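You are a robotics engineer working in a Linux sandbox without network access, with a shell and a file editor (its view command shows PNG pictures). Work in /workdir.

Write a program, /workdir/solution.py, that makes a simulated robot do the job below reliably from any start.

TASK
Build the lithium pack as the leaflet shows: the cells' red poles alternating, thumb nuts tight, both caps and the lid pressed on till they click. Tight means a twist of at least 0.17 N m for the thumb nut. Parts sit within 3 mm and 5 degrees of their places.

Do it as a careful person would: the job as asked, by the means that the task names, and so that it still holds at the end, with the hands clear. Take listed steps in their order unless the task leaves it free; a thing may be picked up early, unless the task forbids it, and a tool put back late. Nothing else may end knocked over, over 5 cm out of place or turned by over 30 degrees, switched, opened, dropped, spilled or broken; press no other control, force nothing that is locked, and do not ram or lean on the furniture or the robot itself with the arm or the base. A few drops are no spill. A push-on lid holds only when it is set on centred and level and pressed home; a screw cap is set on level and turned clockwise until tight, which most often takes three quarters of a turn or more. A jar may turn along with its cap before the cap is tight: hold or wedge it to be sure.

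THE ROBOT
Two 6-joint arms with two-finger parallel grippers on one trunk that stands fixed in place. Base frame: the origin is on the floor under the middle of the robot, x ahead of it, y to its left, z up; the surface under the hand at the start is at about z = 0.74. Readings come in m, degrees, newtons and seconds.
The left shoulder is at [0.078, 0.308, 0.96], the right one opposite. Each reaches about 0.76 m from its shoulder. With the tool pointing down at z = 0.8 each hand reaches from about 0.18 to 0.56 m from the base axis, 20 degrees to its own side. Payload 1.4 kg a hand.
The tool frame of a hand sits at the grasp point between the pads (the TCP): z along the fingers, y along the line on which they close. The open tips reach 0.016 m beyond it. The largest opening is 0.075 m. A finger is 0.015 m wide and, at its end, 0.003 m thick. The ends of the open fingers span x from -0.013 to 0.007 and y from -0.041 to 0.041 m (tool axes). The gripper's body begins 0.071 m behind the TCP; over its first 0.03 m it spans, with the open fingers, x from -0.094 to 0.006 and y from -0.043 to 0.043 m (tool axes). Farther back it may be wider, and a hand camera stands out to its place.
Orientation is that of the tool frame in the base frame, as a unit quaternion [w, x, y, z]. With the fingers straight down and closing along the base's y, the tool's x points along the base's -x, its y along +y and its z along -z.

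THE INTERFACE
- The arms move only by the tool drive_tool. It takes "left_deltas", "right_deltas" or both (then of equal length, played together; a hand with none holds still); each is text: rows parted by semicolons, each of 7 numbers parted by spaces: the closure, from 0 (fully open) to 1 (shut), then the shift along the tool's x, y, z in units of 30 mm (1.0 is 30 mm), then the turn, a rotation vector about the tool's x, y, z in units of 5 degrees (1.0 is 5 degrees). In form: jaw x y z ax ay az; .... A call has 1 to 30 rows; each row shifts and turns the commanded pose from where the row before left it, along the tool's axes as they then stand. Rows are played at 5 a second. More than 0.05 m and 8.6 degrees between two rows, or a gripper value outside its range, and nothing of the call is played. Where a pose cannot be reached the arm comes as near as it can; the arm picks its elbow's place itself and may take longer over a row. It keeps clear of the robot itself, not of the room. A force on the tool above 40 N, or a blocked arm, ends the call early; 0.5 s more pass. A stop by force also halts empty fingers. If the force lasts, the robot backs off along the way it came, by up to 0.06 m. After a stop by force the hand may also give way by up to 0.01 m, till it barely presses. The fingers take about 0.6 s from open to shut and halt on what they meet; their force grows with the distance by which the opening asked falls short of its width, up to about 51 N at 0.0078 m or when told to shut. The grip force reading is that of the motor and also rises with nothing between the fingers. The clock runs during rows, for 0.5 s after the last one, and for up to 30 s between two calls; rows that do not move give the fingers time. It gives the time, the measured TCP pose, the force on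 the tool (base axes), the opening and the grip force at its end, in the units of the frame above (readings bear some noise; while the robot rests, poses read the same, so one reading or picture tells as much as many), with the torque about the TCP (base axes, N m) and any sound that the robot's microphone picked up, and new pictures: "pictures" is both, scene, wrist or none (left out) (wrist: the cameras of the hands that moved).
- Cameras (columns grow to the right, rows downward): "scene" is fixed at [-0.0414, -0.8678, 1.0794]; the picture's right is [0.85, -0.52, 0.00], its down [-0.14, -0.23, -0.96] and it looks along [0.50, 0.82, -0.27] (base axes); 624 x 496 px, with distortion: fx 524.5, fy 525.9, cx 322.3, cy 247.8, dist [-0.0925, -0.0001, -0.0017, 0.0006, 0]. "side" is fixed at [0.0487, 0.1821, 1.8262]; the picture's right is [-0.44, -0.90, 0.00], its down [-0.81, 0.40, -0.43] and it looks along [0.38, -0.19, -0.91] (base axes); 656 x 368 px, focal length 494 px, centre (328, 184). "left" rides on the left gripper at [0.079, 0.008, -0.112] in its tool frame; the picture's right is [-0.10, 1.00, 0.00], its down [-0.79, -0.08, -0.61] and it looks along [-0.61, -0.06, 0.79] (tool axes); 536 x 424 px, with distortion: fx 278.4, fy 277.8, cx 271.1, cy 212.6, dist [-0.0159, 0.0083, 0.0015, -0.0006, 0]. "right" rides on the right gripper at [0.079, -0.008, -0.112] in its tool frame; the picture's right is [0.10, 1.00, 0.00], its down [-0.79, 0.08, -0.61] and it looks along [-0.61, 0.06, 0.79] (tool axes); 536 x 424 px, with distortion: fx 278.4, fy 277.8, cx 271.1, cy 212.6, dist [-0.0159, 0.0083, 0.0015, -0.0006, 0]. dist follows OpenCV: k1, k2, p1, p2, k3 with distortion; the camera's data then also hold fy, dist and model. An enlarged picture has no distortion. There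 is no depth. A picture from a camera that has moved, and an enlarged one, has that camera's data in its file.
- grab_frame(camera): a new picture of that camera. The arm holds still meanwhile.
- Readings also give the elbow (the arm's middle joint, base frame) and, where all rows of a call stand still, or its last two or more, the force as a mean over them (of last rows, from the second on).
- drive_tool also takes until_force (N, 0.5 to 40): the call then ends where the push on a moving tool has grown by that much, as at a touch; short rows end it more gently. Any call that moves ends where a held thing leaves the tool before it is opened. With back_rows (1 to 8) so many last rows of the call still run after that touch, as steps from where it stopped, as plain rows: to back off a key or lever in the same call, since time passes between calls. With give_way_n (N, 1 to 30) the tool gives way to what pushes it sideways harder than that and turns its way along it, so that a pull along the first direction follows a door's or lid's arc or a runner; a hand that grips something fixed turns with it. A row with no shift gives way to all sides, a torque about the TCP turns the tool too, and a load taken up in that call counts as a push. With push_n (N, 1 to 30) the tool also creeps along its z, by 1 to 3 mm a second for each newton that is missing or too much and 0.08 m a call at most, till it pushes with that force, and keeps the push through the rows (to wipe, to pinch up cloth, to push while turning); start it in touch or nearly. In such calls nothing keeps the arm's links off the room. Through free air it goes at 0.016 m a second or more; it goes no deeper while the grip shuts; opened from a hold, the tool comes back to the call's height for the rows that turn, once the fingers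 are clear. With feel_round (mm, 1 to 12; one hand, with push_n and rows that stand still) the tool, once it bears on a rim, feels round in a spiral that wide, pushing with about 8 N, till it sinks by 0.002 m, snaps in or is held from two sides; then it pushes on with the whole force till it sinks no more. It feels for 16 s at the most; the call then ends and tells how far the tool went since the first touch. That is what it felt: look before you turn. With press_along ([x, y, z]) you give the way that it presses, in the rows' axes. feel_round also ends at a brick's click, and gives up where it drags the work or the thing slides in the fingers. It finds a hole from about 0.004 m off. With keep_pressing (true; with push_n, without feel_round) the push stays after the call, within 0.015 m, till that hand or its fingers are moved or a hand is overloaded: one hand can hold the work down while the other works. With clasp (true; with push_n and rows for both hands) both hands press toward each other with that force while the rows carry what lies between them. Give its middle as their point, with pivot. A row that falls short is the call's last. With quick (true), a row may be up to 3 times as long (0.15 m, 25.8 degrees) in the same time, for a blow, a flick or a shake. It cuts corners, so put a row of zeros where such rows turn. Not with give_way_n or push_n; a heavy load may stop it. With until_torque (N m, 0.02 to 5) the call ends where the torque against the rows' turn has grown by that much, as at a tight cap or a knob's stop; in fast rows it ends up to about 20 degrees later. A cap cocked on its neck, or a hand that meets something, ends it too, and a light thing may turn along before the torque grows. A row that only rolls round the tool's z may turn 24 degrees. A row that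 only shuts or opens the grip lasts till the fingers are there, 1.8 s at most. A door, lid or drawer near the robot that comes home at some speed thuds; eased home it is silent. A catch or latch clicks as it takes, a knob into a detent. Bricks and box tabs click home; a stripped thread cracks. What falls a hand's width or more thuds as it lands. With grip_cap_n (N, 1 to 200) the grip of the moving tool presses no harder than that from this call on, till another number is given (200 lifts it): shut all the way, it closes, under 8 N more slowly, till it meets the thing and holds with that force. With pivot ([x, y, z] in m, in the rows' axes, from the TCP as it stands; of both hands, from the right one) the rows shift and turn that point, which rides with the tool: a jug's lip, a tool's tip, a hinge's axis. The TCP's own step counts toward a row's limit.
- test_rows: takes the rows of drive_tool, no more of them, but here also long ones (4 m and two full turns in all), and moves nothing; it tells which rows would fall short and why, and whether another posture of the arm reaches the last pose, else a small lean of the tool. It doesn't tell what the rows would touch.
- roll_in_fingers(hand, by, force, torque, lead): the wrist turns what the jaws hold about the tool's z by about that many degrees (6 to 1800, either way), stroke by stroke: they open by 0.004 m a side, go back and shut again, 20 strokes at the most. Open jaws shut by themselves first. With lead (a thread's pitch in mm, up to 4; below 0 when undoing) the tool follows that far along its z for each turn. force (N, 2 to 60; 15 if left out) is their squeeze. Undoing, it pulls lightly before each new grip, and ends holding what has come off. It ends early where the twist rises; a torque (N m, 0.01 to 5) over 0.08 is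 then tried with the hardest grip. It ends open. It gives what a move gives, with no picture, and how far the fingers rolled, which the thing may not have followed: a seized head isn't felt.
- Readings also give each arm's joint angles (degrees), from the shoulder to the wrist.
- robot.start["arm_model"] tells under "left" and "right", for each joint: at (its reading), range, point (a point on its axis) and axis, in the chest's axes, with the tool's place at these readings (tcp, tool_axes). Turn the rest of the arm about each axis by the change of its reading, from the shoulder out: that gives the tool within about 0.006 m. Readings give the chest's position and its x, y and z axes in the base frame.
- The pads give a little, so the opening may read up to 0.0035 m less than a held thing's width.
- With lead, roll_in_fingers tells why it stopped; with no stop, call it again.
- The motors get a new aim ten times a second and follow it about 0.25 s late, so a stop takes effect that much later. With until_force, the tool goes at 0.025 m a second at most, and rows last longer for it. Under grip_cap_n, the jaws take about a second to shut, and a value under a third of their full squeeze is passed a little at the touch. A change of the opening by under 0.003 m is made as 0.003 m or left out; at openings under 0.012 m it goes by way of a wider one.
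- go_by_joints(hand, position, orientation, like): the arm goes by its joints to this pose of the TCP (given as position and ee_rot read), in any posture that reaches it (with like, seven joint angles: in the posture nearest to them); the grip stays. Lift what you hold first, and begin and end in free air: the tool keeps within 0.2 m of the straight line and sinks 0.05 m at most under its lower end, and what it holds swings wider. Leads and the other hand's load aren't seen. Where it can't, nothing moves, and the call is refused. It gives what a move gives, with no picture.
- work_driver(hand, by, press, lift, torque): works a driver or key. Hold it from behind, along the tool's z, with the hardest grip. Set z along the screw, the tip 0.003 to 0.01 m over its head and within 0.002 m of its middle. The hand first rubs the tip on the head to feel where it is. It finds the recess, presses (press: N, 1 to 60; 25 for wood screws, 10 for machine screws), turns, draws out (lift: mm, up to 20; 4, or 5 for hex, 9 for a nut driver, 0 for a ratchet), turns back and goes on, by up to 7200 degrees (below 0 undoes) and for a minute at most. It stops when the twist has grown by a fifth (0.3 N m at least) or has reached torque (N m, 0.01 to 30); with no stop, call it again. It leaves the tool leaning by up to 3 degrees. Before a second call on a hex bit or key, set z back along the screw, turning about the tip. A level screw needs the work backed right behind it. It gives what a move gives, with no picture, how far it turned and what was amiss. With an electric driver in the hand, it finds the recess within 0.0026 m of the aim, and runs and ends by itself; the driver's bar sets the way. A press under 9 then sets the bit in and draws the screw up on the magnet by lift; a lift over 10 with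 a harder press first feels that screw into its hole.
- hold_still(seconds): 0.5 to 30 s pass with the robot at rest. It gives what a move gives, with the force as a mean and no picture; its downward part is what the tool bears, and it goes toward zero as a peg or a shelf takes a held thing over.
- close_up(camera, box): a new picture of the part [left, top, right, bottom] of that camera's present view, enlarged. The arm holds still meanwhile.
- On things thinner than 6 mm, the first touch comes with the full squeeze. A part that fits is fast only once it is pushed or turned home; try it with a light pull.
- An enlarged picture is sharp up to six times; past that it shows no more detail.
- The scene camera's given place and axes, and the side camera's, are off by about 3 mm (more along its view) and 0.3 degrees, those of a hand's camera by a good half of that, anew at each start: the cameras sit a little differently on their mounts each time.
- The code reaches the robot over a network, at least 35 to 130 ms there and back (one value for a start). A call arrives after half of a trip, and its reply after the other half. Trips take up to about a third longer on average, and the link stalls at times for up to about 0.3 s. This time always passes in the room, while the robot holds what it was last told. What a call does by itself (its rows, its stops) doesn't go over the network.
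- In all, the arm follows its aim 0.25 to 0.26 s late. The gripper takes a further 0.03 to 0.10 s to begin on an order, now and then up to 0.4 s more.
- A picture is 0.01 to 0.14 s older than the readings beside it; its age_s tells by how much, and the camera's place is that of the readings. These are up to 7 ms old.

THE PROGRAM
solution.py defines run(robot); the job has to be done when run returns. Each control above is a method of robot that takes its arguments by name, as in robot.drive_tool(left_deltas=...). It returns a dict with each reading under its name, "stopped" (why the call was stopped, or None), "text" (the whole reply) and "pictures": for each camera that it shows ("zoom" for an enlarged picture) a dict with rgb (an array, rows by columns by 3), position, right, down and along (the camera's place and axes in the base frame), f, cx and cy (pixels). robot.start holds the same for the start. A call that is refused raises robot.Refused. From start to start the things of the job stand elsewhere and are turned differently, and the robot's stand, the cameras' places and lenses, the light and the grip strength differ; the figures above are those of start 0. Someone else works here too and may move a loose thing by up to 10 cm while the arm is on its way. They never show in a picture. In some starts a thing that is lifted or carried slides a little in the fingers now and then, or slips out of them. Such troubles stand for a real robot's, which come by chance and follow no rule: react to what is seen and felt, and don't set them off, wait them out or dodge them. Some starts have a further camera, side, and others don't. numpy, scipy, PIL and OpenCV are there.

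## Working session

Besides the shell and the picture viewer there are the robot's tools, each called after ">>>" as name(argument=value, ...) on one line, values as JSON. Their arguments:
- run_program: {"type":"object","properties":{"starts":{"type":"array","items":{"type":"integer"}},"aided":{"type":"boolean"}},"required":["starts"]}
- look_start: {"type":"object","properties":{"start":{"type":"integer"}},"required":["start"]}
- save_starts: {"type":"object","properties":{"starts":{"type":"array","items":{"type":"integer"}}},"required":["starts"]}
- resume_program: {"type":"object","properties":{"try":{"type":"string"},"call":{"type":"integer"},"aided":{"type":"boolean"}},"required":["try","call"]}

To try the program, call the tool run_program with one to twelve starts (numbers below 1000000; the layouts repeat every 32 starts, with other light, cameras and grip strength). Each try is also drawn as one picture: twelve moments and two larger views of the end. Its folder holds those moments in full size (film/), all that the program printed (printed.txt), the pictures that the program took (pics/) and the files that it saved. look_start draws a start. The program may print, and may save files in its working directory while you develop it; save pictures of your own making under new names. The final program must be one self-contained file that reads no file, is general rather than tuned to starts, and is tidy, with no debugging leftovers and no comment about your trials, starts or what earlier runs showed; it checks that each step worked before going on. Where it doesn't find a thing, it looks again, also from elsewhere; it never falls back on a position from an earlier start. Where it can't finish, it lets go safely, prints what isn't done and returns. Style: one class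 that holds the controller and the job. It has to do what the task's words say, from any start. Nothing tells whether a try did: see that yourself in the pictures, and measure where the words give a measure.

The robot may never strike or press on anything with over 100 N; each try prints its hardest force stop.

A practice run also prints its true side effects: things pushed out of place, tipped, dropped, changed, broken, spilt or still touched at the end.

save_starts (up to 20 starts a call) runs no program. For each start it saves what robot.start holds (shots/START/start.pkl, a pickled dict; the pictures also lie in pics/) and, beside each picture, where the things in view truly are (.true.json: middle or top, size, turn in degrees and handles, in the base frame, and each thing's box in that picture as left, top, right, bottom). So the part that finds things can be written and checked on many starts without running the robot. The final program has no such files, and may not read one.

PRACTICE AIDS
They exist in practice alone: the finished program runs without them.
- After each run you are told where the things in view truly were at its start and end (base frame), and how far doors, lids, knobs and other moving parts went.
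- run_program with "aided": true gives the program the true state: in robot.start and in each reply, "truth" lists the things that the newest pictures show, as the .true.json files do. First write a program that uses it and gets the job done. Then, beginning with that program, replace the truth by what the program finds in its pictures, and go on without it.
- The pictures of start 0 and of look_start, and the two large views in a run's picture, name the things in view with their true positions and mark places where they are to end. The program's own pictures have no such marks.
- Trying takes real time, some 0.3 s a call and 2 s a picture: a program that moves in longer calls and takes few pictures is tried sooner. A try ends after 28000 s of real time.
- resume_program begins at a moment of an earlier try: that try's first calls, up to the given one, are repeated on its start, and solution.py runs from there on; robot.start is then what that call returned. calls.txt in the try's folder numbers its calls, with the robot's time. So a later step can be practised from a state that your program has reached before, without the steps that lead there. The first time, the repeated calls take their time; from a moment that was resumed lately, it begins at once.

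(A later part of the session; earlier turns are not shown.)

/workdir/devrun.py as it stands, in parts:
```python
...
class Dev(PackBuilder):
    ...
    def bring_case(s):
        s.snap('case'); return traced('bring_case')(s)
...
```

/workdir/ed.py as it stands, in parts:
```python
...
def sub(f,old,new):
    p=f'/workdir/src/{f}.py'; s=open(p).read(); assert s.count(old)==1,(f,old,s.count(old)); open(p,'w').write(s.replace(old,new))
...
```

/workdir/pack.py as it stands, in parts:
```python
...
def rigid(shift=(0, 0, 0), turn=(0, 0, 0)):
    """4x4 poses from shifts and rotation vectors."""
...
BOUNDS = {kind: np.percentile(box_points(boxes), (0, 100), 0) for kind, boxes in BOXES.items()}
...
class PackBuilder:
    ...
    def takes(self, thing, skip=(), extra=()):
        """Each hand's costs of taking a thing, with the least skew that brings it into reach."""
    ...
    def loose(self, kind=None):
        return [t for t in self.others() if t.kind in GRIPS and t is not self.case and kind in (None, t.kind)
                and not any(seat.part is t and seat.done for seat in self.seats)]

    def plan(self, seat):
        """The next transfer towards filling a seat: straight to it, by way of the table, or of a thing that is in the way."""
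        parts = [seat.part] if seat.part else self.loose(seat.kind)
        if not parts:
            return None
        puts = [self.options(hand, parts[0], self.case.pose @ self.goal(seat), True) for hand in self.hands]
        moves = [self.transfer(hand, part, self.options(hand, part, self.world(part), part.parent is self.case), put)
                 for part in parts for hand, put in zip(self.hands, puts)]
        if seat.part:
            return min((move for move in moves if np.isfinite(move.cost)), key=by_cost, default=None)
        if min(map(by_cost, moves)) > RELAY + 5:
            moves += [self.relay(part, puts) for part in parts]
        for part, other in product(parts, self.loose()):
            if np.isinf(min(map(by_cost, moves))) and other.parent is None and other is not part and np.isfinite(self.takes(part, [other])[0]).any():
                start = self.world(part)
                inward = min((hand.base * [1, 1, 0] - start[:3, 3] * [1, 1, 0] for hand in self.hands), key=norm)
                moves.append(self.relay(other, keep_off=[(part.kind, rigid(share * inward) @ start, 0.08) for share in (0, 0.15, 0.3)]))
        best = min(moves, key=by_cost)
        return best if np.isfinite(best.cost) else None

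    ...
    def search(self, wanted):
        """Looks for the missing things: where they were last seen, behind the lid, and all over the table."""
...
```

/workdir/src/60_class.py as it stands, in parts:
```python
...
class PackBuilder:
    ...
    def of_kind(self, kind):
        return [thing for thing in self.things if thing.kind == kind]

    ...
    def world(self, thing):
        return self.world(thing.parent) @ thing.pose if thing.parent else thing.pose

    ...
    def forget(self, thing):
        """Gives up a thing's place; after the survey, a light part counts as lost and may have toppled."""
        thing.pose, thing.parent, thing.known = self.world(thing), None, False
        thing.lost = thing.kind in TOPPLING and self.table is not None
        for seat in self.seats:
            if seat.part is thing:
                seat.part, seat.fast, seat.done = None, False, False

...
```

```bash
cd /workdir; cat src/80_job.py src/90_run.py; cat devrun.py dev_solution.py
```

```text
    # ------------------------------------------------------------ looking again

    def look_at(self, point):
        """Takes a picture of a point from a viewpoint chosen by chance among the easy ones."""
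        yaws, tilts, ranges = np.array(list(product(np.arange(-90, 91, 30) * DEG, np.arange(0, 46, 15) * DEG, (0.24, 0.3, 0.36)))).T
        views = []
        for hand in self.hands:
            x, y, _ = point - hand.base
            poses = (planar(*point, np.arctan2(y, x) + yaws) @ rigid(turn=-tilts[:, None] * Y) @ DOWN
                     @ rigid(-hand.mount[:3, 3] - np.outer(ranges, (-0.3, 0, 0.95))))
            good = (leeway(self.reach(hand, poses)) > 3 * DEG) & (self.clearance(poses, hand_balls(WIDEST)) > 0.03) & (poses[:, 2, 3] > TABLE + 0.15)
            costs = 6 * ranges + tilts + 4 * norm(poses[:, :3, 3] - hand.pose[:3, 3], axis=1) + self.dice.uniform(0, 1.5, len(poses))
            views += [Record(cost=cost, hand=hand, pose=pose) for cost, pose in zip(costs[good], poses[good])]
        if views:
            best = min(views, key=by_cost)
            self.employ(best.hand)
            self.set_jaws(best.hand, WIDEST)
            self.travel(best.hand, best.pose)
            return self.look(best.hand)

    def search(self, wanted):
        """Looks for the missing things: where they were last seen, behind the lid, and all over the table."""
        (near, right), (_, left) = self.table
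        spots = [thing.pose[:2, 3] for thing in wanted if not thing.known and thing.pose[0, 3] > 0.1] * 2
        spots += [lid.pose[:2, 3] + (0.06, 0) for lid in self.loose("lid")]
        spots += [(near + x, y) for x in (0.33, 0.1) for y in np.linspace(right, left, 5)]
        for spot in spots:
            if not all(thing.known for thing in wanted):
                self.look_at(np.r_[spot + self.dice.normal(0, 0.02, 2), TABLE])

    def watch(self, hand, thing):
        """Takes a picture in which a thing has to show, unless it is hidden."""
        for _ in range(2):
            self.look(hand)
            if thing.known and not thing.misses:
                return
        if thing.parent is None or thing.misses > 5 and thing.parent not in self.hands:
            self.forget(thing)
        raise RuntimeError(f"the {thing.kind} is not where it should be")

    def line_up(self, hand, thing, target, slack, point=np.eye(4)):
        """Nudges and looks in turn until the tool is at a pose that depends on what is seen."""
        for _ in range(4):
            self.settle(hand, target(), slack, point)
            self.watch(hand, thing)
            if self.near(hand, target(), 1.3 * slack, point):
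                return
        if not self.near(hand, target(), slack + 3 * MM, point):
            raise RuntimeError(f"the {hand.name} hand does not line up on the {thing.kind}")

    # ------------------------------------------------------------ taking and putting

    def take(self, move):
        """Grips a thing, having made sure by sight that it is still there and the fingers are free."""
        hand, thing, grip = move.hand, move.thing, GRIPS[move.thing.kind]
        width, skew, planned = grip.widths[move.grasp], twist(inv(move.take) @ move.skew @ move.take), self.world(thing)
        opening = opening_for(thing.kind, width, move.skew)

        def grasp(height=0.0):
            return raised(self.world(thing) @ move.skew @ move.take, height)

        self.tried.append(grasp())
        self.employ(hand)
        self.set_jaws(hand, opening)
        self.travel(hand, self.above(hand, grasp(grip.bite + LIFT), 0.012))
        self.watch(hand, thing)
        shift = twist(inv(planned) @ self.world(thing))
        if norm(shift[:3]) > 0.015 or norm(shift[3:]) > 10 * DEG or self.clearance(grasp()[None], hand_balls(opening), [thing])[0] < -MM:
            raise RuntimeError(f"things have moved round the {thing.kind}")
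        self.line_up(hand, thing, lambda: grasp(grip.bite + 0.006), 1.5 * MM)
        self.glide(hand, grasp())
        self.line_up(hand, thing, grasp, 1.2 * MM)
        self.set_jaws(hand, 0)
        if not width - 0.005 < hand.opening < width + 0.003 + 0.05 * norm(skew[3:]):
            self.set_jaws(hand, opening)
            self.glide(hand, grasp(grip.bite + LIFT))
            raise RuntimeError(f"the fingers missed the {thing.kind}")
        if norm(skew) > 0.01:
            self.attach(thing, hand, inv(move.take), adjoint(move.take) @ (scatter(3, 1, 3, 2, 3, 2) + np.outer(skew, skew) / 9) @ adjoint(move.take).T)
        else:
            kept = np.array([1, 0, 1, 0, 1, thing.kind in ROUND])
            self.hand_over(thing, hand, inv(move.take), kept, scatter(0.3, 0.2, 0.3, 0.4, 0.5, 0.3), move.take)
        hand.held, thing.grasp = thing, move.grasp

    def lift(self, hand, height):
        """Takes up the held thing's weight, goes straight up and sees that it comes along."""
        hand.weight = GRIPS[hand.held.kind].weight
        self.glide(hand, self.above(hand, self.tool_at(hand, hand.wanted), height))
        self.watch(hand, hand.held)

    def release(self, hand, parent, level=None):
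        """Lets the held thing's weight down and opens the fingers; it then rests upright, or as in a given pose."""
        thing = hand.held
        self.relax(hand)
        if level is None:
            level = (inv(parent.pose) if parent else np.eye(4)) @ self.world(thing)
            level = planar(*level[:2, 3], level[2, 3] if parent else TABLE, heading(level))
        self.set_jaws(hand, opening_for(thing.kind, GRIPS[thing.kind].widths[thing.grasp]))
        self.hand_over(thing, parent, level, np.array([1, 1, parent is not None, 0, 0, 1]),
                       scatter(0.6, 0.6, 0.6 * bool(parent), 0.3, 0.3, 1), rigid(turn=-twist(level)[3:]))
        hand.held = None

    def withdraw(self, hand, thing):
        """Draws the open fingers clear of a thing and sees that it stays."""
        self.glide(hand, self.above(hand, hand.pose, GRIPS[thing.kind].bite + LIFT))
        self.watch(hand, thing)

    def set_down(self, move):
        """Puts the held thing on a free spot of the table."""
        hand, thing = move.hand, move.thing
        spot = move.spot @ move.put @ inv(GRIPS[thing.kind].poses[move.grasp]) @ self.turn_of(thing)
        self.travel(hand, raised(spot, 0.025) @ inv(thing.pose))
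        self.look(hand)
        if any(apart(thing.kind, spot, other.kind, self.world(other)) < 0.005 for other in self.others(thing)):
            raise RuntimeError("the spot on the table is taken")
        self.settle(hand, raised(spot, 0.006) @ inv(thing.pose), 3 * MM, thing.pose)
        self.glide(hand, raised(spot, -0.004) @ inv(thing.pose), 0.005)
        if (self.world(thing) - spot)[2, 3] > 0.009:
            self.tried.append(hand.pose)
            self.lift(hand, 0.03)
            raise RuntimeError("something lies on the spot on the table")
        self.release(hand, None, spot)
        self.withdraw(hand, thing)

    @staticmethod
    def turn_of(thing):
        """Which of its like-looking turns a thing has in the fingers."""
        grip = GRIPS[thing.kind]
        turn = heading(grip.poses[thing.grasp] @ thing.pose)
        return planar(0, 0, 0, turn if thing.kind in ROUND else np.round(turn / np.pi) * np.pi)

    def offset(self, seat, part):
        """How far a part is off a seat: sideways, upwards and by its tilt."""
        pose = inv(self.case.pose @ self.goal(seat)) @ self.world(part)
        return norm(pose[:2, 3]), pose[2, 3], np.arccos(min(pose[2, 2], 1))

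    def insert(self, move, seat):
        """Lines the held part up over its seat and lowers it in; where it lands on the rim, it tries round about."""
        hand, part, grip = move.hand, move.thing, GRIPS[seat.kind]
        turn, aside = move.put @ inv(grip.poses[move.grasp]), np.zeros(3)

        def tool(height):
            return self.case.pose @ rigid(aside + height * Z) @ self.goal(seat) @ turn @ self.turn_of(part) @ inv(part.pose)

        self.tried.append(tool(0))
        self.travel(hand, self.above(hand, tool(grip.rise), 0.01))
        self.watch(hand, self.case)
        for aside in ROUND_ABOUT:
            self.line_up(hand, part, lambda: tool(grip.entry + HOVER), 0.6 * MM, part.pose)
            self.glide(hand, tool(max(grip.entry - 0.015, -0.004)), 0.005)
            if self.offset(seat, part)[1] < grip.entry - 0.0035:
                seat.part, self.clicked = part, False
                return self.glide(hand, tool(-0.003))
            self.watch(hand, part)
        self.lift(hand, grip.rise - grip.entry)
        raise RuntimeError(f"the {part.kind} does not go in")

    def fasten(self, hand, seat):
        """Makes the part in a seat fast, lets go and checks how it sits."""
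        part = seat.part
        if seat.kind == "nut":
            self.tighten(hand, seat)
        else:
            self.press_home(hand, seat)
            self.release(hand, self.case)
        self.withdraw(hand, part)
        self.inspect(seat)

    def inspect(self, seat):
        """A seat is done if its part is fast and in place; a part that is beside it or on its rim counts as loose again."""
        aside, up, tilt = self.offset(seat, seat.part)
        seat.done = seat.fast and aside < 4 * MM and up < 3 * MM and tilt < 5 * DEG
        if aside > 6 * MM or up > GRIPS[seat.kind].entry - 2 * MM:
            seat.part, seat.fast = None, False

    def press_home(self, hand, seat):
        """Presses a part down: a loose fit lightly, a push fit ever harder until it clicks."""
        if seat.kind not in CLICKING:
            self.bear(hand, -3.0)
            seat.fast = True
        for force in (8, 14, 20, 24, 28):
            if not seat.fast:
                try:
                    self.bear(hand, -force)
                finally:
                    seat.fast = self.clicked

    def swing(self, hand, nut, tool, sense, widest, **options):
        """Turns the tool round a nut, clockwise for sense 1, as far as the arm can follow."""
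        axis = rigid(self.world(nut)[:3, 3])
        tools = axis @ planar(0, 0, 0, -sense * np.arange(0, widest, 4) * DEG) @ inv(axis) @ tool
        path = self.reach(hand, tools)
        free = (leeway(path) > min(5 * DEG, leeway(path[0]) - DEG)) & (self.clearance(tools, hand_balls(hand.opening), [nut]) > -MM)
        return self.follow(hand, path[:2 + np.r_[free[2:], False].argmin()], **options)

    def tighten(self, hand, seat):
        """Screws a nut down stroke by stroke, until two strokes in a row end at the twist that makes it tight."""
        nut, stops = seat.part, 0

        def grasp():
            return planar(*self.world(nut)[:3, 3], heading(self.tool_at(hand, hand.wanted) @ inv(ON_NUT))) @ ON_NUT

        for _ in range(16):
            stopped = self.swing(hand, nut, self.tool_at(hand, hand.wanted), 1, 250, until_torque=TIGHT)["stopped"]
            stops = stops + 1 if "torque" in str(stopped) else 0
            if hand.held:
                self.release(hand, self.case)
            else:
                self.set_jaws(hand, opening_for("nut", GRIPS["nut"].widths[0]))
            self.loosen(nut, scatter(0, 0, 0.7, 0, 0, 0))
            if stops == 2:
                seat.fast = True
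                return
            self.swing(hand, nut, grasp(), -1, 60 if stops else 250)
            self.line_up(hand, nut, grasp, 1.5 * MM)
            self.set_jaws(hand, 0)

    # ------------------------------------------------------------ the job

    def carry(self, move):
        if not move.hand.held:
            grip, in_case = GRIPS[move.thing.kind], move.thing.parent is self.case
            self.take(move)
            self.lift(move.hand, max(grip.bite + LIFT, in_case * grip.rise))

    def shift(self, move):
        if np.isinf(move.cost):
            raise RuntimeError("there is no free spot in reach")
        self.carry(move)
        self.set_down(move)

    def slide_case(self, move):
        hand = move.hand
        self.take(move)
        tools = move.spot @ inv(move.spot[0]) @ hand.pose
        self.follow(hand, self.reach(hand, tools), 0.012)
        self.settle(hand, tools[-1], 4 * MM, self.case.pose, 6 * DEG)
        self.release(hand, None)
        self.loosen(self.case, scatter(3, 3, 0, 0, 0, 2))
        self.withdraw(hand, self.case)

    def bring_case(self):
        """One step towards having the case where the hands reach all its seats; True once it is there."""
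        move = self.plan_case()
        if move is None:
            return True
        if not move.blockers:
            return self.slide_case(move)
        for thing in move.blockers:
            self.shift(self.relay(thing, keep_off=[("case", pose, 0.04) for pose in move.spot]))

    def make_room(self):
        """One step towards clearing away the small parts that the cells would hem in; True once there are none."""
        pack = [Record(kind="pack", parent=None, pose=self.case.pose)]
        for part in self.loose():
            if part.kind in SMALL and np.min(self.takes(part, self.loose(), pack)[0]) > np.min(self.takes(part, self.loose())[0]) + RELAY:
                move = self.relay(part)
                if np.isfinite(move.cost):
                    return self.shift(move)
        return True

    def fill(self, seat):
        """One step towards filling a seat; True once it is filled."""
        if seat.part:
            self.inspect(seat)
        move = None if seat.done else self.plan(seat)
        if seat.done:
            return True
        if move is None:
            for part in self.loose(seat.kind):
                self.forget(part)
            self.search(self.of_kind(seat.kind))
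        elif seat.part:
            self.take(move)
            self.fasten(move.hand, seat)
        elif move.spot is None:
            self.carry(move)
            self.insert(move, seat)
            self.fasten(move.hand, seat)
        else:
            self.shift(move)
        return seat.done

    def empty(self, hand):
        """Lets go of what a hand holds: where it stands if it stands, else on a free spot of the table."""
        thing = hand.held
        self.drive(hand, np.zeros((2, 6)))
        if hand.opening < GRIPS[thing.kind].widths[thing.grasp] - 0.005:
            hand.held, hand.weight = None, 0.0
            self.forget(thing)
        elif thing is self.case or any(seat.part is thing for seat in self.seats):
            self.release(hand, None if thing is self.case else self.case)
            self.withdraw(hand, thing)
        else:
            self.shift(self.relay(thing))

    def recover(self):
        """Frees the hands after a mishap, and looks for what is lost."""
        for hand in self.hands:
            if hand.held:
                self.empty(hand)
            elif hand.jaw == 1:
                self.set_jaws(hand, hand.opening + 0.01)
        self.search([thing for thing in self.things if not thing.known and thing.pose[0, 3] > 0.1])

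    def persist(self, step, *arguments):
        """Repeats a step until it reports success, with a recovery after each mishap."""
        trouble = None
        for _ in range(14):
            try:
                if trouble:
                    self.recover()
                trouble = None
                if step(*arguments):
                    return
            except RuntimeError as error:
                trouble = error
        raise RuntimeError(trouble or "a part is missing or out of reach")

    def clear_hands(self):
        for hand in self.hands:
            if hand.held:
                self.empty(hand)
            self.park(hand)
        return True

    def build(self):
        try:
            self.survey()
            self.search(self.things)
            if not self.case.known:
                raise RuntimeError("the case is not to be found")
            self.persist(self.bring_case)
            self.persist(self.make_room)
            for seat in self.seats:
                self.persist(self.fill, seat)
        except (RuntimeError, self.robot.Refused) as error:
            print(f"Stopped, as {error}. Not done:", ", ".join(seat.name for seat in self.seats if not seat.done))
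        try:
            self.persist(self.clear_hands)
        except (RuntimeError, self.robot.Refused) as error:
            print(f"The hands are not clear, as {error}.")

def run(robot):
    PackBuilder(robot).build()
"""development wrapper: logs, overlays, snapshots"""
import os; os.environ['OPENBLAS_NUM_THREADS']='1'
import sys, pickle, json, time, traceback, functools
import numpy as np, cv2
cv2.setNumThreads(1)
import pack
from pack import *
np.set_printoptions(precision=1,suppress=True,linewidth=200)
U=np.repeat([MM,DEG],3)
class Proxy:
    def __init__(s,robot,n=0):
        s.r=robot; s.n=n; s.start=robot.start; s.Refused=robot.Refused; s.t=robot.start.get('time',0); s.f=open('log.txt','a'); s.depth=0; s.last=None
    def log(s,*a):
        print(f'{s.n:4d} {s.t:6.1f}','  '*s.depth,*a,file=s.f,flush=True)
    def __getattr__(s,name):
        fn=getattr(s.r,name)
        def call(**k):
            s.n+=1
            r=fn(**k); s.t=r.get('time',s.t); s.last=r
            txt=[l for l in r.get('text','').split('\n') if l and not l.startswith(('time','left_','right_','chest','left joints allow','right joints allow','stop'))]
            if name not in('grab_frame','close_up') and (txt or r.get('stopped')): s.log('!',name,{a:b for a,b in k.items() if 'deltas' not in a},str(r.get('stopped')).split(';')[0],txt)
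            return r
        return call
def brief(a):
    if isinstance(a,Record):
        if hasattr(a,'name'): return a.name
        if hasattr(a,'take'): return f'[{a.hand.name} {a.thing.name} tilt {np.degrees(np.arcsin(-a.take[2,0])):.0f} g{a.grasp} cost {a.cost:.1f} skew {twist(a.skew)[3:]/DEG} spot {None if a.spot is None else np.round(a.spot.reshape(-1,4,4)[-1,:2,3],3).tolist()}]'
    if isinstance(a,(int,float,str)): return f'{a:.4g}' if isinstance(a,float) else str(a)
    return ''
def traced(name):
    def f(s,*a,**k):
        if not s.robot: return getattr(PackBuilder,name)(s,*a,**k)
        s.robot.log(name,*[brief(x) for x in a]); s.robot.depth+=1
        try: return getattr(PackBuilder,name)(s,*a,**k)
        except RuntimeError as e:
            if not getattr(e,'told',0): s.robot.log('TROUBLE',e); e.told=1
            raise
        finally: s.robot.depth-=1
    return f
def overlay(b,view,scale=1.5):
    img=cv2.resize(view.raw,None,fx=scale,fy=scale,interpolation=cv2.INTER_CUBIC).copy()
    for t in b.others():
        pose=inv(view.hand.camera)@b.world(t)
        if pose[2,3]<0.02 or pose[2,3]>0.45: continue
        m=b.marks(view,t,pose,1)
        if m is None: continue
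        px=(project(view.lens,apply(pose,m.points))+0.5)*scale-0.5
        col=(0,255,0) if t in view.seen else (255,0,255)
        for (x,y),s in zip(px,m.sharp):
            cv2.circle(img,(int(round(x*16)),int(round(y*16))),10 if s else 4,col if s else (0,200,255),-1,cv2.LINE_AA,4)
    return img
SHAPES={}
class Dev(PackBuilder):
    draw=True
    keep=True
    def __getstate__(s): return {k:v for k,v in s.__dict__.items() if k not in('robot','shapes','skins')}
    def __setstate__(s,d):
        s.__dict__.update(d); s.robot=None
        if not SHAPES: SHAPES.update(shapes={kind: assemble(solids) for kind, solids in SOLIDS.items()},skins={kind: skin(solids) for kind, solids in SOLIDS.items()})
        s.__dict__.update(SHAPES)
    def develop(s,hand,p):
        if s.keep and s.robot:
            os.makedirs('looks',exist_ok=True); q=dict(p); q['rgb']=cv2.imencode('.png',p['rgb'])[1]
            pickle.dump((s,hand,q),open(f'looks/{s.robot.n:04d}.pkl','wb'))
        return super().develop(hand,p)
    def snap(s,tag):
        pickle.dump(s,open(f'state_{s.robot.n}.pkl','wb')); s.robot.log('SNAP',tag)
    def fill(s,seat):
        s.snap(seat.name); return traced('fill')(s,seat)
    def bring_case(s):
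        s.snap('case'); return traced('bring_case')(s)
    def insert(s,move,seat):
        s.pending=(move,seat); s.snap('insert'); s.pending=None; return traced('insert')(s,move,seat)
    def fasten(s,hand,seat):
        s.pending=(hand,seat); s.snap('fasten'); s.pending=None; return traced('fasten')(s,hand,seat)
    def look(s,hand,*a,**k):
        t0=time.process_time(); v=super().look(hand,*a,**k)
        held=hand.held
        s.robot.log('look',hand.name,'cpu %.1f'%(time.process_time()-t0),'seen',' '.join(t.name.replace(' ','') for t in v.seen),'| missed',[t.name for t in s.things if t.misses or not t.known],
                    ('in hand %s'%(twist(held.pose@inv(s.turn_of(held))@GRIPS[held.kind].poses[held.grasp])/U) if held else ''))
        if s.draw:
            os.makedirs('ov',exist_ok=True); cv2.imwrite(f'ov/{s.robot.n:04d}.jpg',overlay(s,v)[:int(330*1.5),:,::-1])
        return v
    def glide(s,hand,pose,*a,**k):
        r=super().glide(hand,pose,*a,**k)
        p=hand.held.pose if hand.held else np.eye(4)
        s.robot.log('glide miss',(hand.pose@p-pose@p)[:3,3]/MM,twist(inv(pose)@hand.pose)[3:]/DEG,'F',np.array(r[hand.name+'_force']),'z %.1f'%((hand.pose@p)[2,3]/MM-740))
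        return r
    def set_jaws(s,hand,o):
        r=super().set_jaws(hand,o); s.robot.log('jaws %.1f -> %.1f'%(o/MM,hand.opening/MM),r[hand.name+'_gripper_force']); return r
    def withdraw(s,hand,t):
        traced('withdraw')(s,hand,t)
    def swing(s,hand,nut,tool,sense,*a,**k):
        j=hand.joints[5]; r=super().swing(hand,nut,tool,sense,*a,**k)
        s.robot.log('swing %.0f'%((hand.joints[5]-j)/DEG),'Mz',r[hand.name+'_moment'][2],'nut',(inv(s.case.pose)@s.world(nut))[:3,3]/MM); return r
    def inspect(s,seat):
        o=s.offset(seat,seat.part); super().inspect(seat); s.robot.log('INSPECT',seat.name,np.array(o)/[MM,MM,DEG],seat.fast,seat.done)
    def offset(s,seat,part):
        o=super().offset(seat,part)
        if part.parent in s.hands: s.robot.log('LANDED',seat.kind,(inv(s.case.pose)@s.world(part)-s.goal(seat))[:3,3]/MM,'tilt %.1f'%(o[2]/DEG),'in' if o[1]<GRIPS[seat.kind].entry-0.003 else 'RIM')
        return o
for name in 'anchor forget recover survey search look_at take lift set_down slide_case line_up travel bear release make_room empty'.split():
    setattr(Dev,name,traced(name))
def start(robot,resume=None):
    if resume:
        b=pickle.load(open(resume,'rb')); b.robot=Proxy(robot,int(resume.split('_')[-1][:-4]))
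    else: b=Dev(Proxy(robot))
    return b
def guarded(b,fn):
    try: fn()
    except Exception:
        b.robot.log(traceback.format_exc()); print(traceback.format_exc()[-300:])
    b.snap('end')
def replay(run,n):
    """builder before look n of a run, and the view"""
    b,hand,p=pickle.load(open(f'/workdir/runs/{run}/looks/{n:04d}.pkl','rb')); p['rgb']=cv2.imdecode(p['rgb'],1)
    return b,b.develop(hand,p)
def upgrade(b):
    b.__dict__.setdefault('tried',[])
    for t in b.things: t.__dict__.setdefault('lost',False)
    for h in b.hands: h.__dict__.setdefault('adrift',False); h.__dict__.setdefault('posture',[0,5,0,95,76,90,0])
    return b
import sys; sys.path.insert(0,'/workdir')
import devrun
def run(robot):
    b=devrun.start(robot); devrun.guarded(b,b.build)
```

```bash
cd /workdir; cat ed.py; cat t41.py; cat ev.py; cat make.sh; cat lg.sh
```

```text
"""tiny edit helper: sub(file, old, new); cut(file, first, last_exclusive, new)"""
def sub(f,old,new):
    p=f'/workdir/src/{f}.py'; s=open(p).read(); assert s.count(old)==1,(f,old,s.count(old)); open(p,'w').write(s.replace(old,new))
def cut(f,a,b,new):
    p=f'/workdir/src/{f}.py'; s=open(p).read(); assert s.count(a)==1,(f,a,s.count(a)); i=s.index(a); j=s.index(b,i+1) if b else len(s)
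    open(p,'w').write(s[:i]+new+s[j:])
"""offline: righting chains from random fallen poses"""
from off import *
from multiprocessing import Pool
def one(k):
    b,_=pickle.load(open(f'tmp/made{k}.pkl','rb')); rng=np.random.default_rng(k); out=[]
    m=b.plan_case()
    if m:
        for t in m.blockers: t.known=False
        b.case.pose=m.spot[-1]
    for kind in ('spacer','bar','nut','red cap'):
        seat=[s for s in b.seats if s.kind==kind][1%STOCK[kind]]; g=GRIPS[kind]
        if kind=='bar':
            for s,t in zip(b.seats[:7],b.of_kind('spacer')+b.of_kind('cell')): s.part=t; t.parent=b.case; t.pose=s.pose; s.done=True; t.known=True
            b.things[1].known=True
        parts=b.of_kind(kind); t=parts[0]; keep=[(p.known,p.pose,p.parent) for p in parts]
        for p in parts[1:]: p.known=False
        t.parent=None; t.known=True
        for r in (1,1,1,2)[:3+(kind in ROUND)]:
            while True:
                P=planar(*rng.uniform(*b.table),TABLE,rng.uniform(-3.2,3.2))@g.rests[r]
                if min(norm(P[:2,3]-h.base[:2]) for h in b.hands)<0.55 and all(apart(kind,P,o.kind,b.world(o))>0.015 for o in b.others(t)): break
            t.pose=P; s=f'{kind[:3]}{r}:'; t0=time.time()
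            for n in range(6):
                m=b.plan(seat)
                if m is None: s+=f'FAIL({t.pose[0,3]:.2f},{t.pose[1,3]:.2f})'; break
                tk=b.world(m.thing)@m.take
                if m.spot is None: s+='S%.0f'%np.degrees(np.arcsin(-m.put[2,0])); break
                s+=('' if m.thing is t else m.thing.kind)+m.hand.name[0]+str(int(np.argmax(GRIPS[m.thing.kind].rests[:,2,2]==np.round(m.spot[2,2])) if abs(m.spot[2,2])>0.5 else 1+(kind=='spacer' and abs(m.spot[2,1])>0.5)))+'>'
                m.thing.pose=m.spot
            out.append(s)
        for p,(a,c,d) in zip(parts,keep): p.known,p.pose,p.parent=a,c,d
    return f'{k}: '+' '.join(out)
if __name__=='__main__':
    with Pool(2) as pool:
        for r in pool.imap(one,[int(a) for a in sys.argv[1:]] or range(16)): print(r,flush=True)
"""events of runs: troubles, stops, rim landings, slides"""
import sys,re,numpy as np
for run in sys.argv[1:]:
    print('==',run); last=None; ctx=''; prev=None; rep=0; out=[]
    for l in open(f'/workdir/runs/{run}/log.txt'):
        w=l.split()
        if len(w)<3: continue
        t=re.sub(r'\s+',' ',l.strip())
        if w[2] in('take','insert','set_down','fasten'):
            m=re.search(r'(left|right) (.*?)( tilt (\d+).*)?$',t); ctx=f'{w[2]} {m[1][0]} {m[2]} t{m[4]}'
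            if w[2]=='take': last=None
        e=None
        if w[2]=='TROUBLE': e=' '.join(w[3:])
        elif w[2]=='!' and 'torque grew' not in l and 'snap' not in l: e=t.split('} ',1)[1][:110]
        elif w[2]=='LANDED' and 'RIM' in l: e=' '.join(w[3:])
        elif w[2]=='INSPECT' and w[-1]=='False': e=' '.join(w[2:])
        elif w[2]=='look' and 'in hand' in l:
            v=np.array(l.split('in hand')[1].strip(' []\n').split(),float)
            d=v-(0 if last is None else last); last=v
            if abs(d[:3]).max()>2.2 or abs(d[3:]).max()>3.5: e='slide %s'%v.tolist()
        elif 'Error' in l and w[0].endswith('Error:'): e=t
        if e:
            if (e,ctx)==prev: out[-1]+=' +'
            else: out.append(f'{w[0]} [{ctx}] {e}')
            prev=(e,ctx)
    print('\n'.join(out))
#!/bin/sh
cd /workdir; cat src/*.py > pack.py; python3 -c "import ast;ast.parse(open('pack.py').read())"
#!/bin/sh
# lg.sh run from to
grep -v "travel\|SNAP\|^ *File\|^    [a-z~]\|^ *[~^]" /workdir/runs/$1/log.txt | sed 's/  */ /g; s/| missed \[\]//; s/glide miss/g/; s/ cpu [0-9.]* seen//; s/ skew \[0. 0. 0.\]//; s/ spot None//' | awk -v a=${2:-0} -v b=${3:-99999} '($1+0>0){n=$1+0} n>=a && n<=b' | cut -c1-${4:-170}
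```

```bash
cd /workdir; cat > e4.py <<'EOF'
from ed import *
sub('75_plan','''        for part, other in product(parts, self.loose()):
            if np.isinf(min(map(by_cost, moves))) and other.parent is None and other is not part and np.isfinite(self.takes(part, [other])[0]).any():
''','''        for part, other in product(parts, self.loose()):
            if np.isinf(min(map(by_cost, moves))) and other.parent is None and other is not part and self.hinders(other, part):
''')
sub('75_plan','''    def plan(self, seat):
''','''    def hinders(self, other, part):
        """Whether there would be more grasps on a part without another thing."""
        return np.isfinite(self.takes(part, [other])[0]).any(1).sum() > np.isfinite(self.takes(part)[0]).any(1).sum()

    def plan(self, seat):
''')
sub('80_job','''        if move is None:
            for part in self.loose(seat.kind):
                self.forget(part)
            self.search(self.of_kind(seat.kind))
''','''        if move is None:
            if self.bring_case():
                for part in self.loose(seat.kind):
                    self.forget(part)
                self.search(self.of_kind(seat.kind))
''')
EOF
python3 e4.py; ./make.sh; sed -i 's/( tilt (\\d+)\.\*)?/( tilt (-?\\d+).*)?/' ev.py; grep -n "tilt" ev.py; sed -i 's/GRIPS\[seat.kind\].entry-0.003 /GRIPS[seat.kind].entry-0.0035 /' devrun.py; time python3 t41.py 0 1 2 3 4 5 6 7
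```

```text
10:            m=re.search(r'(left|right) (.*?)( tilt (-?\d+).*)?$',t); ctx=f'{w[2]} {m[1][0]} {m[2]} t{m[4]}'
0: spa1:l2>l0>S10 spa1:r2>r0>S0 spa1:r1>r2>r0>S0 bar1:r0>S0 bar1:l1>l0>S0 bar1:l0>S0 nut1:r1>r0>S0 nut1:l1>l0>S0 nut1:r1>l0>S0 nut2:l1>l0>S0 red1:l1>l0>S0 red1:l0>S0 red1:l0>S0 red2:l1>r0>S0
1: spa1:l1>l2>l0>S0 spa1:FAIL(0.15,-0.21) spa1:lidr0>lidr0>lidr0>lidr0>lidr0>lidr0> bar1:l1>r0>S0 bar1:FAIL(0.22,-0.27) bar1:r1>S50 nut1:l1>l0>S0 nut1:l1>l0>S0 nut1:l0>S0 nut2:l1>l0>S0 red1:l0>S0 red1:r0>S0 red1:r1>r0>S0 red2:r1>l1>l0>S0
2: spa1:l2>l0>S0 spa1:r2>r0>S0 spa1:l2>l0>S0 bar1:l0>S0 bar1:FAIL(0.51,0.06) bar1:l1>l0>S0 nut1:r1>r0>S0 nut1:r0>S0 nut1:r0>S0 nut2:r1>l0>S0 red1:l0>S0 red1:l1>l0>S0 red1:l1>l0>S0 red2:r1>r0>S0
3: spa1:r2>r0>S0 spa1:FAIL(0.56,0.07) spa1:FAIL(0.54,-0.52) bar1:r1>r0>S0 bar1:l1>l0>S0 bar1:l0>S0 nut1:r1>l0>S0 nut1:l1>l0>S0 nut1:r1>r0>S0 nut2:l1>l0>S0 red1:l1>l0>S0 red1:r0>S0 red1:l0>S0 red2:l1>l0>S0
4: spa1:FAIL(0.18,0.17) spa1:celll0>l2>l2>l0>S0 spa1:l2>l0>S0 bar1:l1>l0>S0 bar1:l1>l1>l0>S0 bar1:l0>S0 nut1:r1>l0>S0 nut1:l0>S0 nut1:r0>S0 nut2:l1>r0>S0 red1:l0>S0 red1:l0>S0 red1:l0>S0 red2:nutl0>l1>l0>S0
5: spa1:r2>r0>S0 spa1:r1>r2>r0>S0 spa1:l2>l0>S10 bar1:l0>S20 bar1:l1>l0>S20 bar1:r1>r0>S0 nut1:r1>r0>S0 nut1:r0>S0 nut1:l1>l0>S0 nut2:l1>l0>S0 red1:r1>r0>S0 red1:l0>S0 red1:l0>S20 red2:l1>l0>S20
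6: spa1:l1>l2>l0>S0 spa1:celll0>celll0>celll0>celll0>celll0>celll0> spa1:l2>l0>S0 bar1:l0>S0 bar1:l0>S0 bar1:l0>S0 nut1:r1>r1>r0>S0 nut1:r0>S0 nut1:r0>S0 nut2:r1>r1>r0>S0 red1:l0>S0 red1:l0>S0 red1:l1>l0>S0 red2:r1>r1>r0>S0
7: spa1:l2>l2>l2>l0>S0 spa1:l2>l0>S0 spa1:l2>l0>S0 bar1:l0>S0 bar1:l0>S0 bar1:l0>S10 nut1:l0>S0 nut1:l1>l0>S0 nut1:r0>S0 nut2:l1>l0>S0 red1:l0>S0 red1:r1>r0>S0 red1:l0>S0 red2:l1>r0>S0
real	1m35.317s
user	2m54.883s
sys	0m10.993s
```

```bash
cd /workdir; cat > e4.py <<'EOF'
from ed import *
sub('75_plan','''                start = self.world(part)
''','''                start, margin = self.world(part), 0.055 + BOUNDS[other.kind][1, 2]
''')
sub('75_plan','''rigid(share * inward) @ start, 0.08) for''','''rigid(share * inward) @ start, margin) for''')
EOF
python3 e4.py; ./make.sh; time python3 t41.py 1 6; cp dev_solution.py solution.py; df -h /workdir | tail -1; du -sh runs
```

```text
1: spa1:l1>l2>l0>S0 spa1:FAIL(0.15,-0.21) spa1:FAIL(0.20,-0.26) bar1:l1>r0>S0 bar1:FAIL(0.22,-0.27) bar1:FAIL(0.28,-0.17) nut1:l1>l0>S0 nut1:l1>l0>S0 nut1:l0>S0 nut2:l1>l0>S0 red1:l0>S0 red1:r0>S0 red1:FAIL(0.48,-0.36) red2:l1>r1>r0>S0
6: spa1:l1>l2>l0>S0 spa1:celll0>celll0>l2>l0>S0 spa1:l1>l2>l0>S0 bar1:l1>l0>S0 bar1:l0>S0 bar1:l0>S0 nut1:l0>S0 nut1:r1>l0>S0 nut1:r0>S0 nut2:l1>l0>S0 red1:r1>r1>r0>S0 red1:l0>S0 red1:l0>S0 red2:l1>l0>S0
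/dev/vda        252G  5.3G   76G   7% /
3.6G	runs
real	0m25.371s
user	0m40.921s
sys	0m3.318s
```

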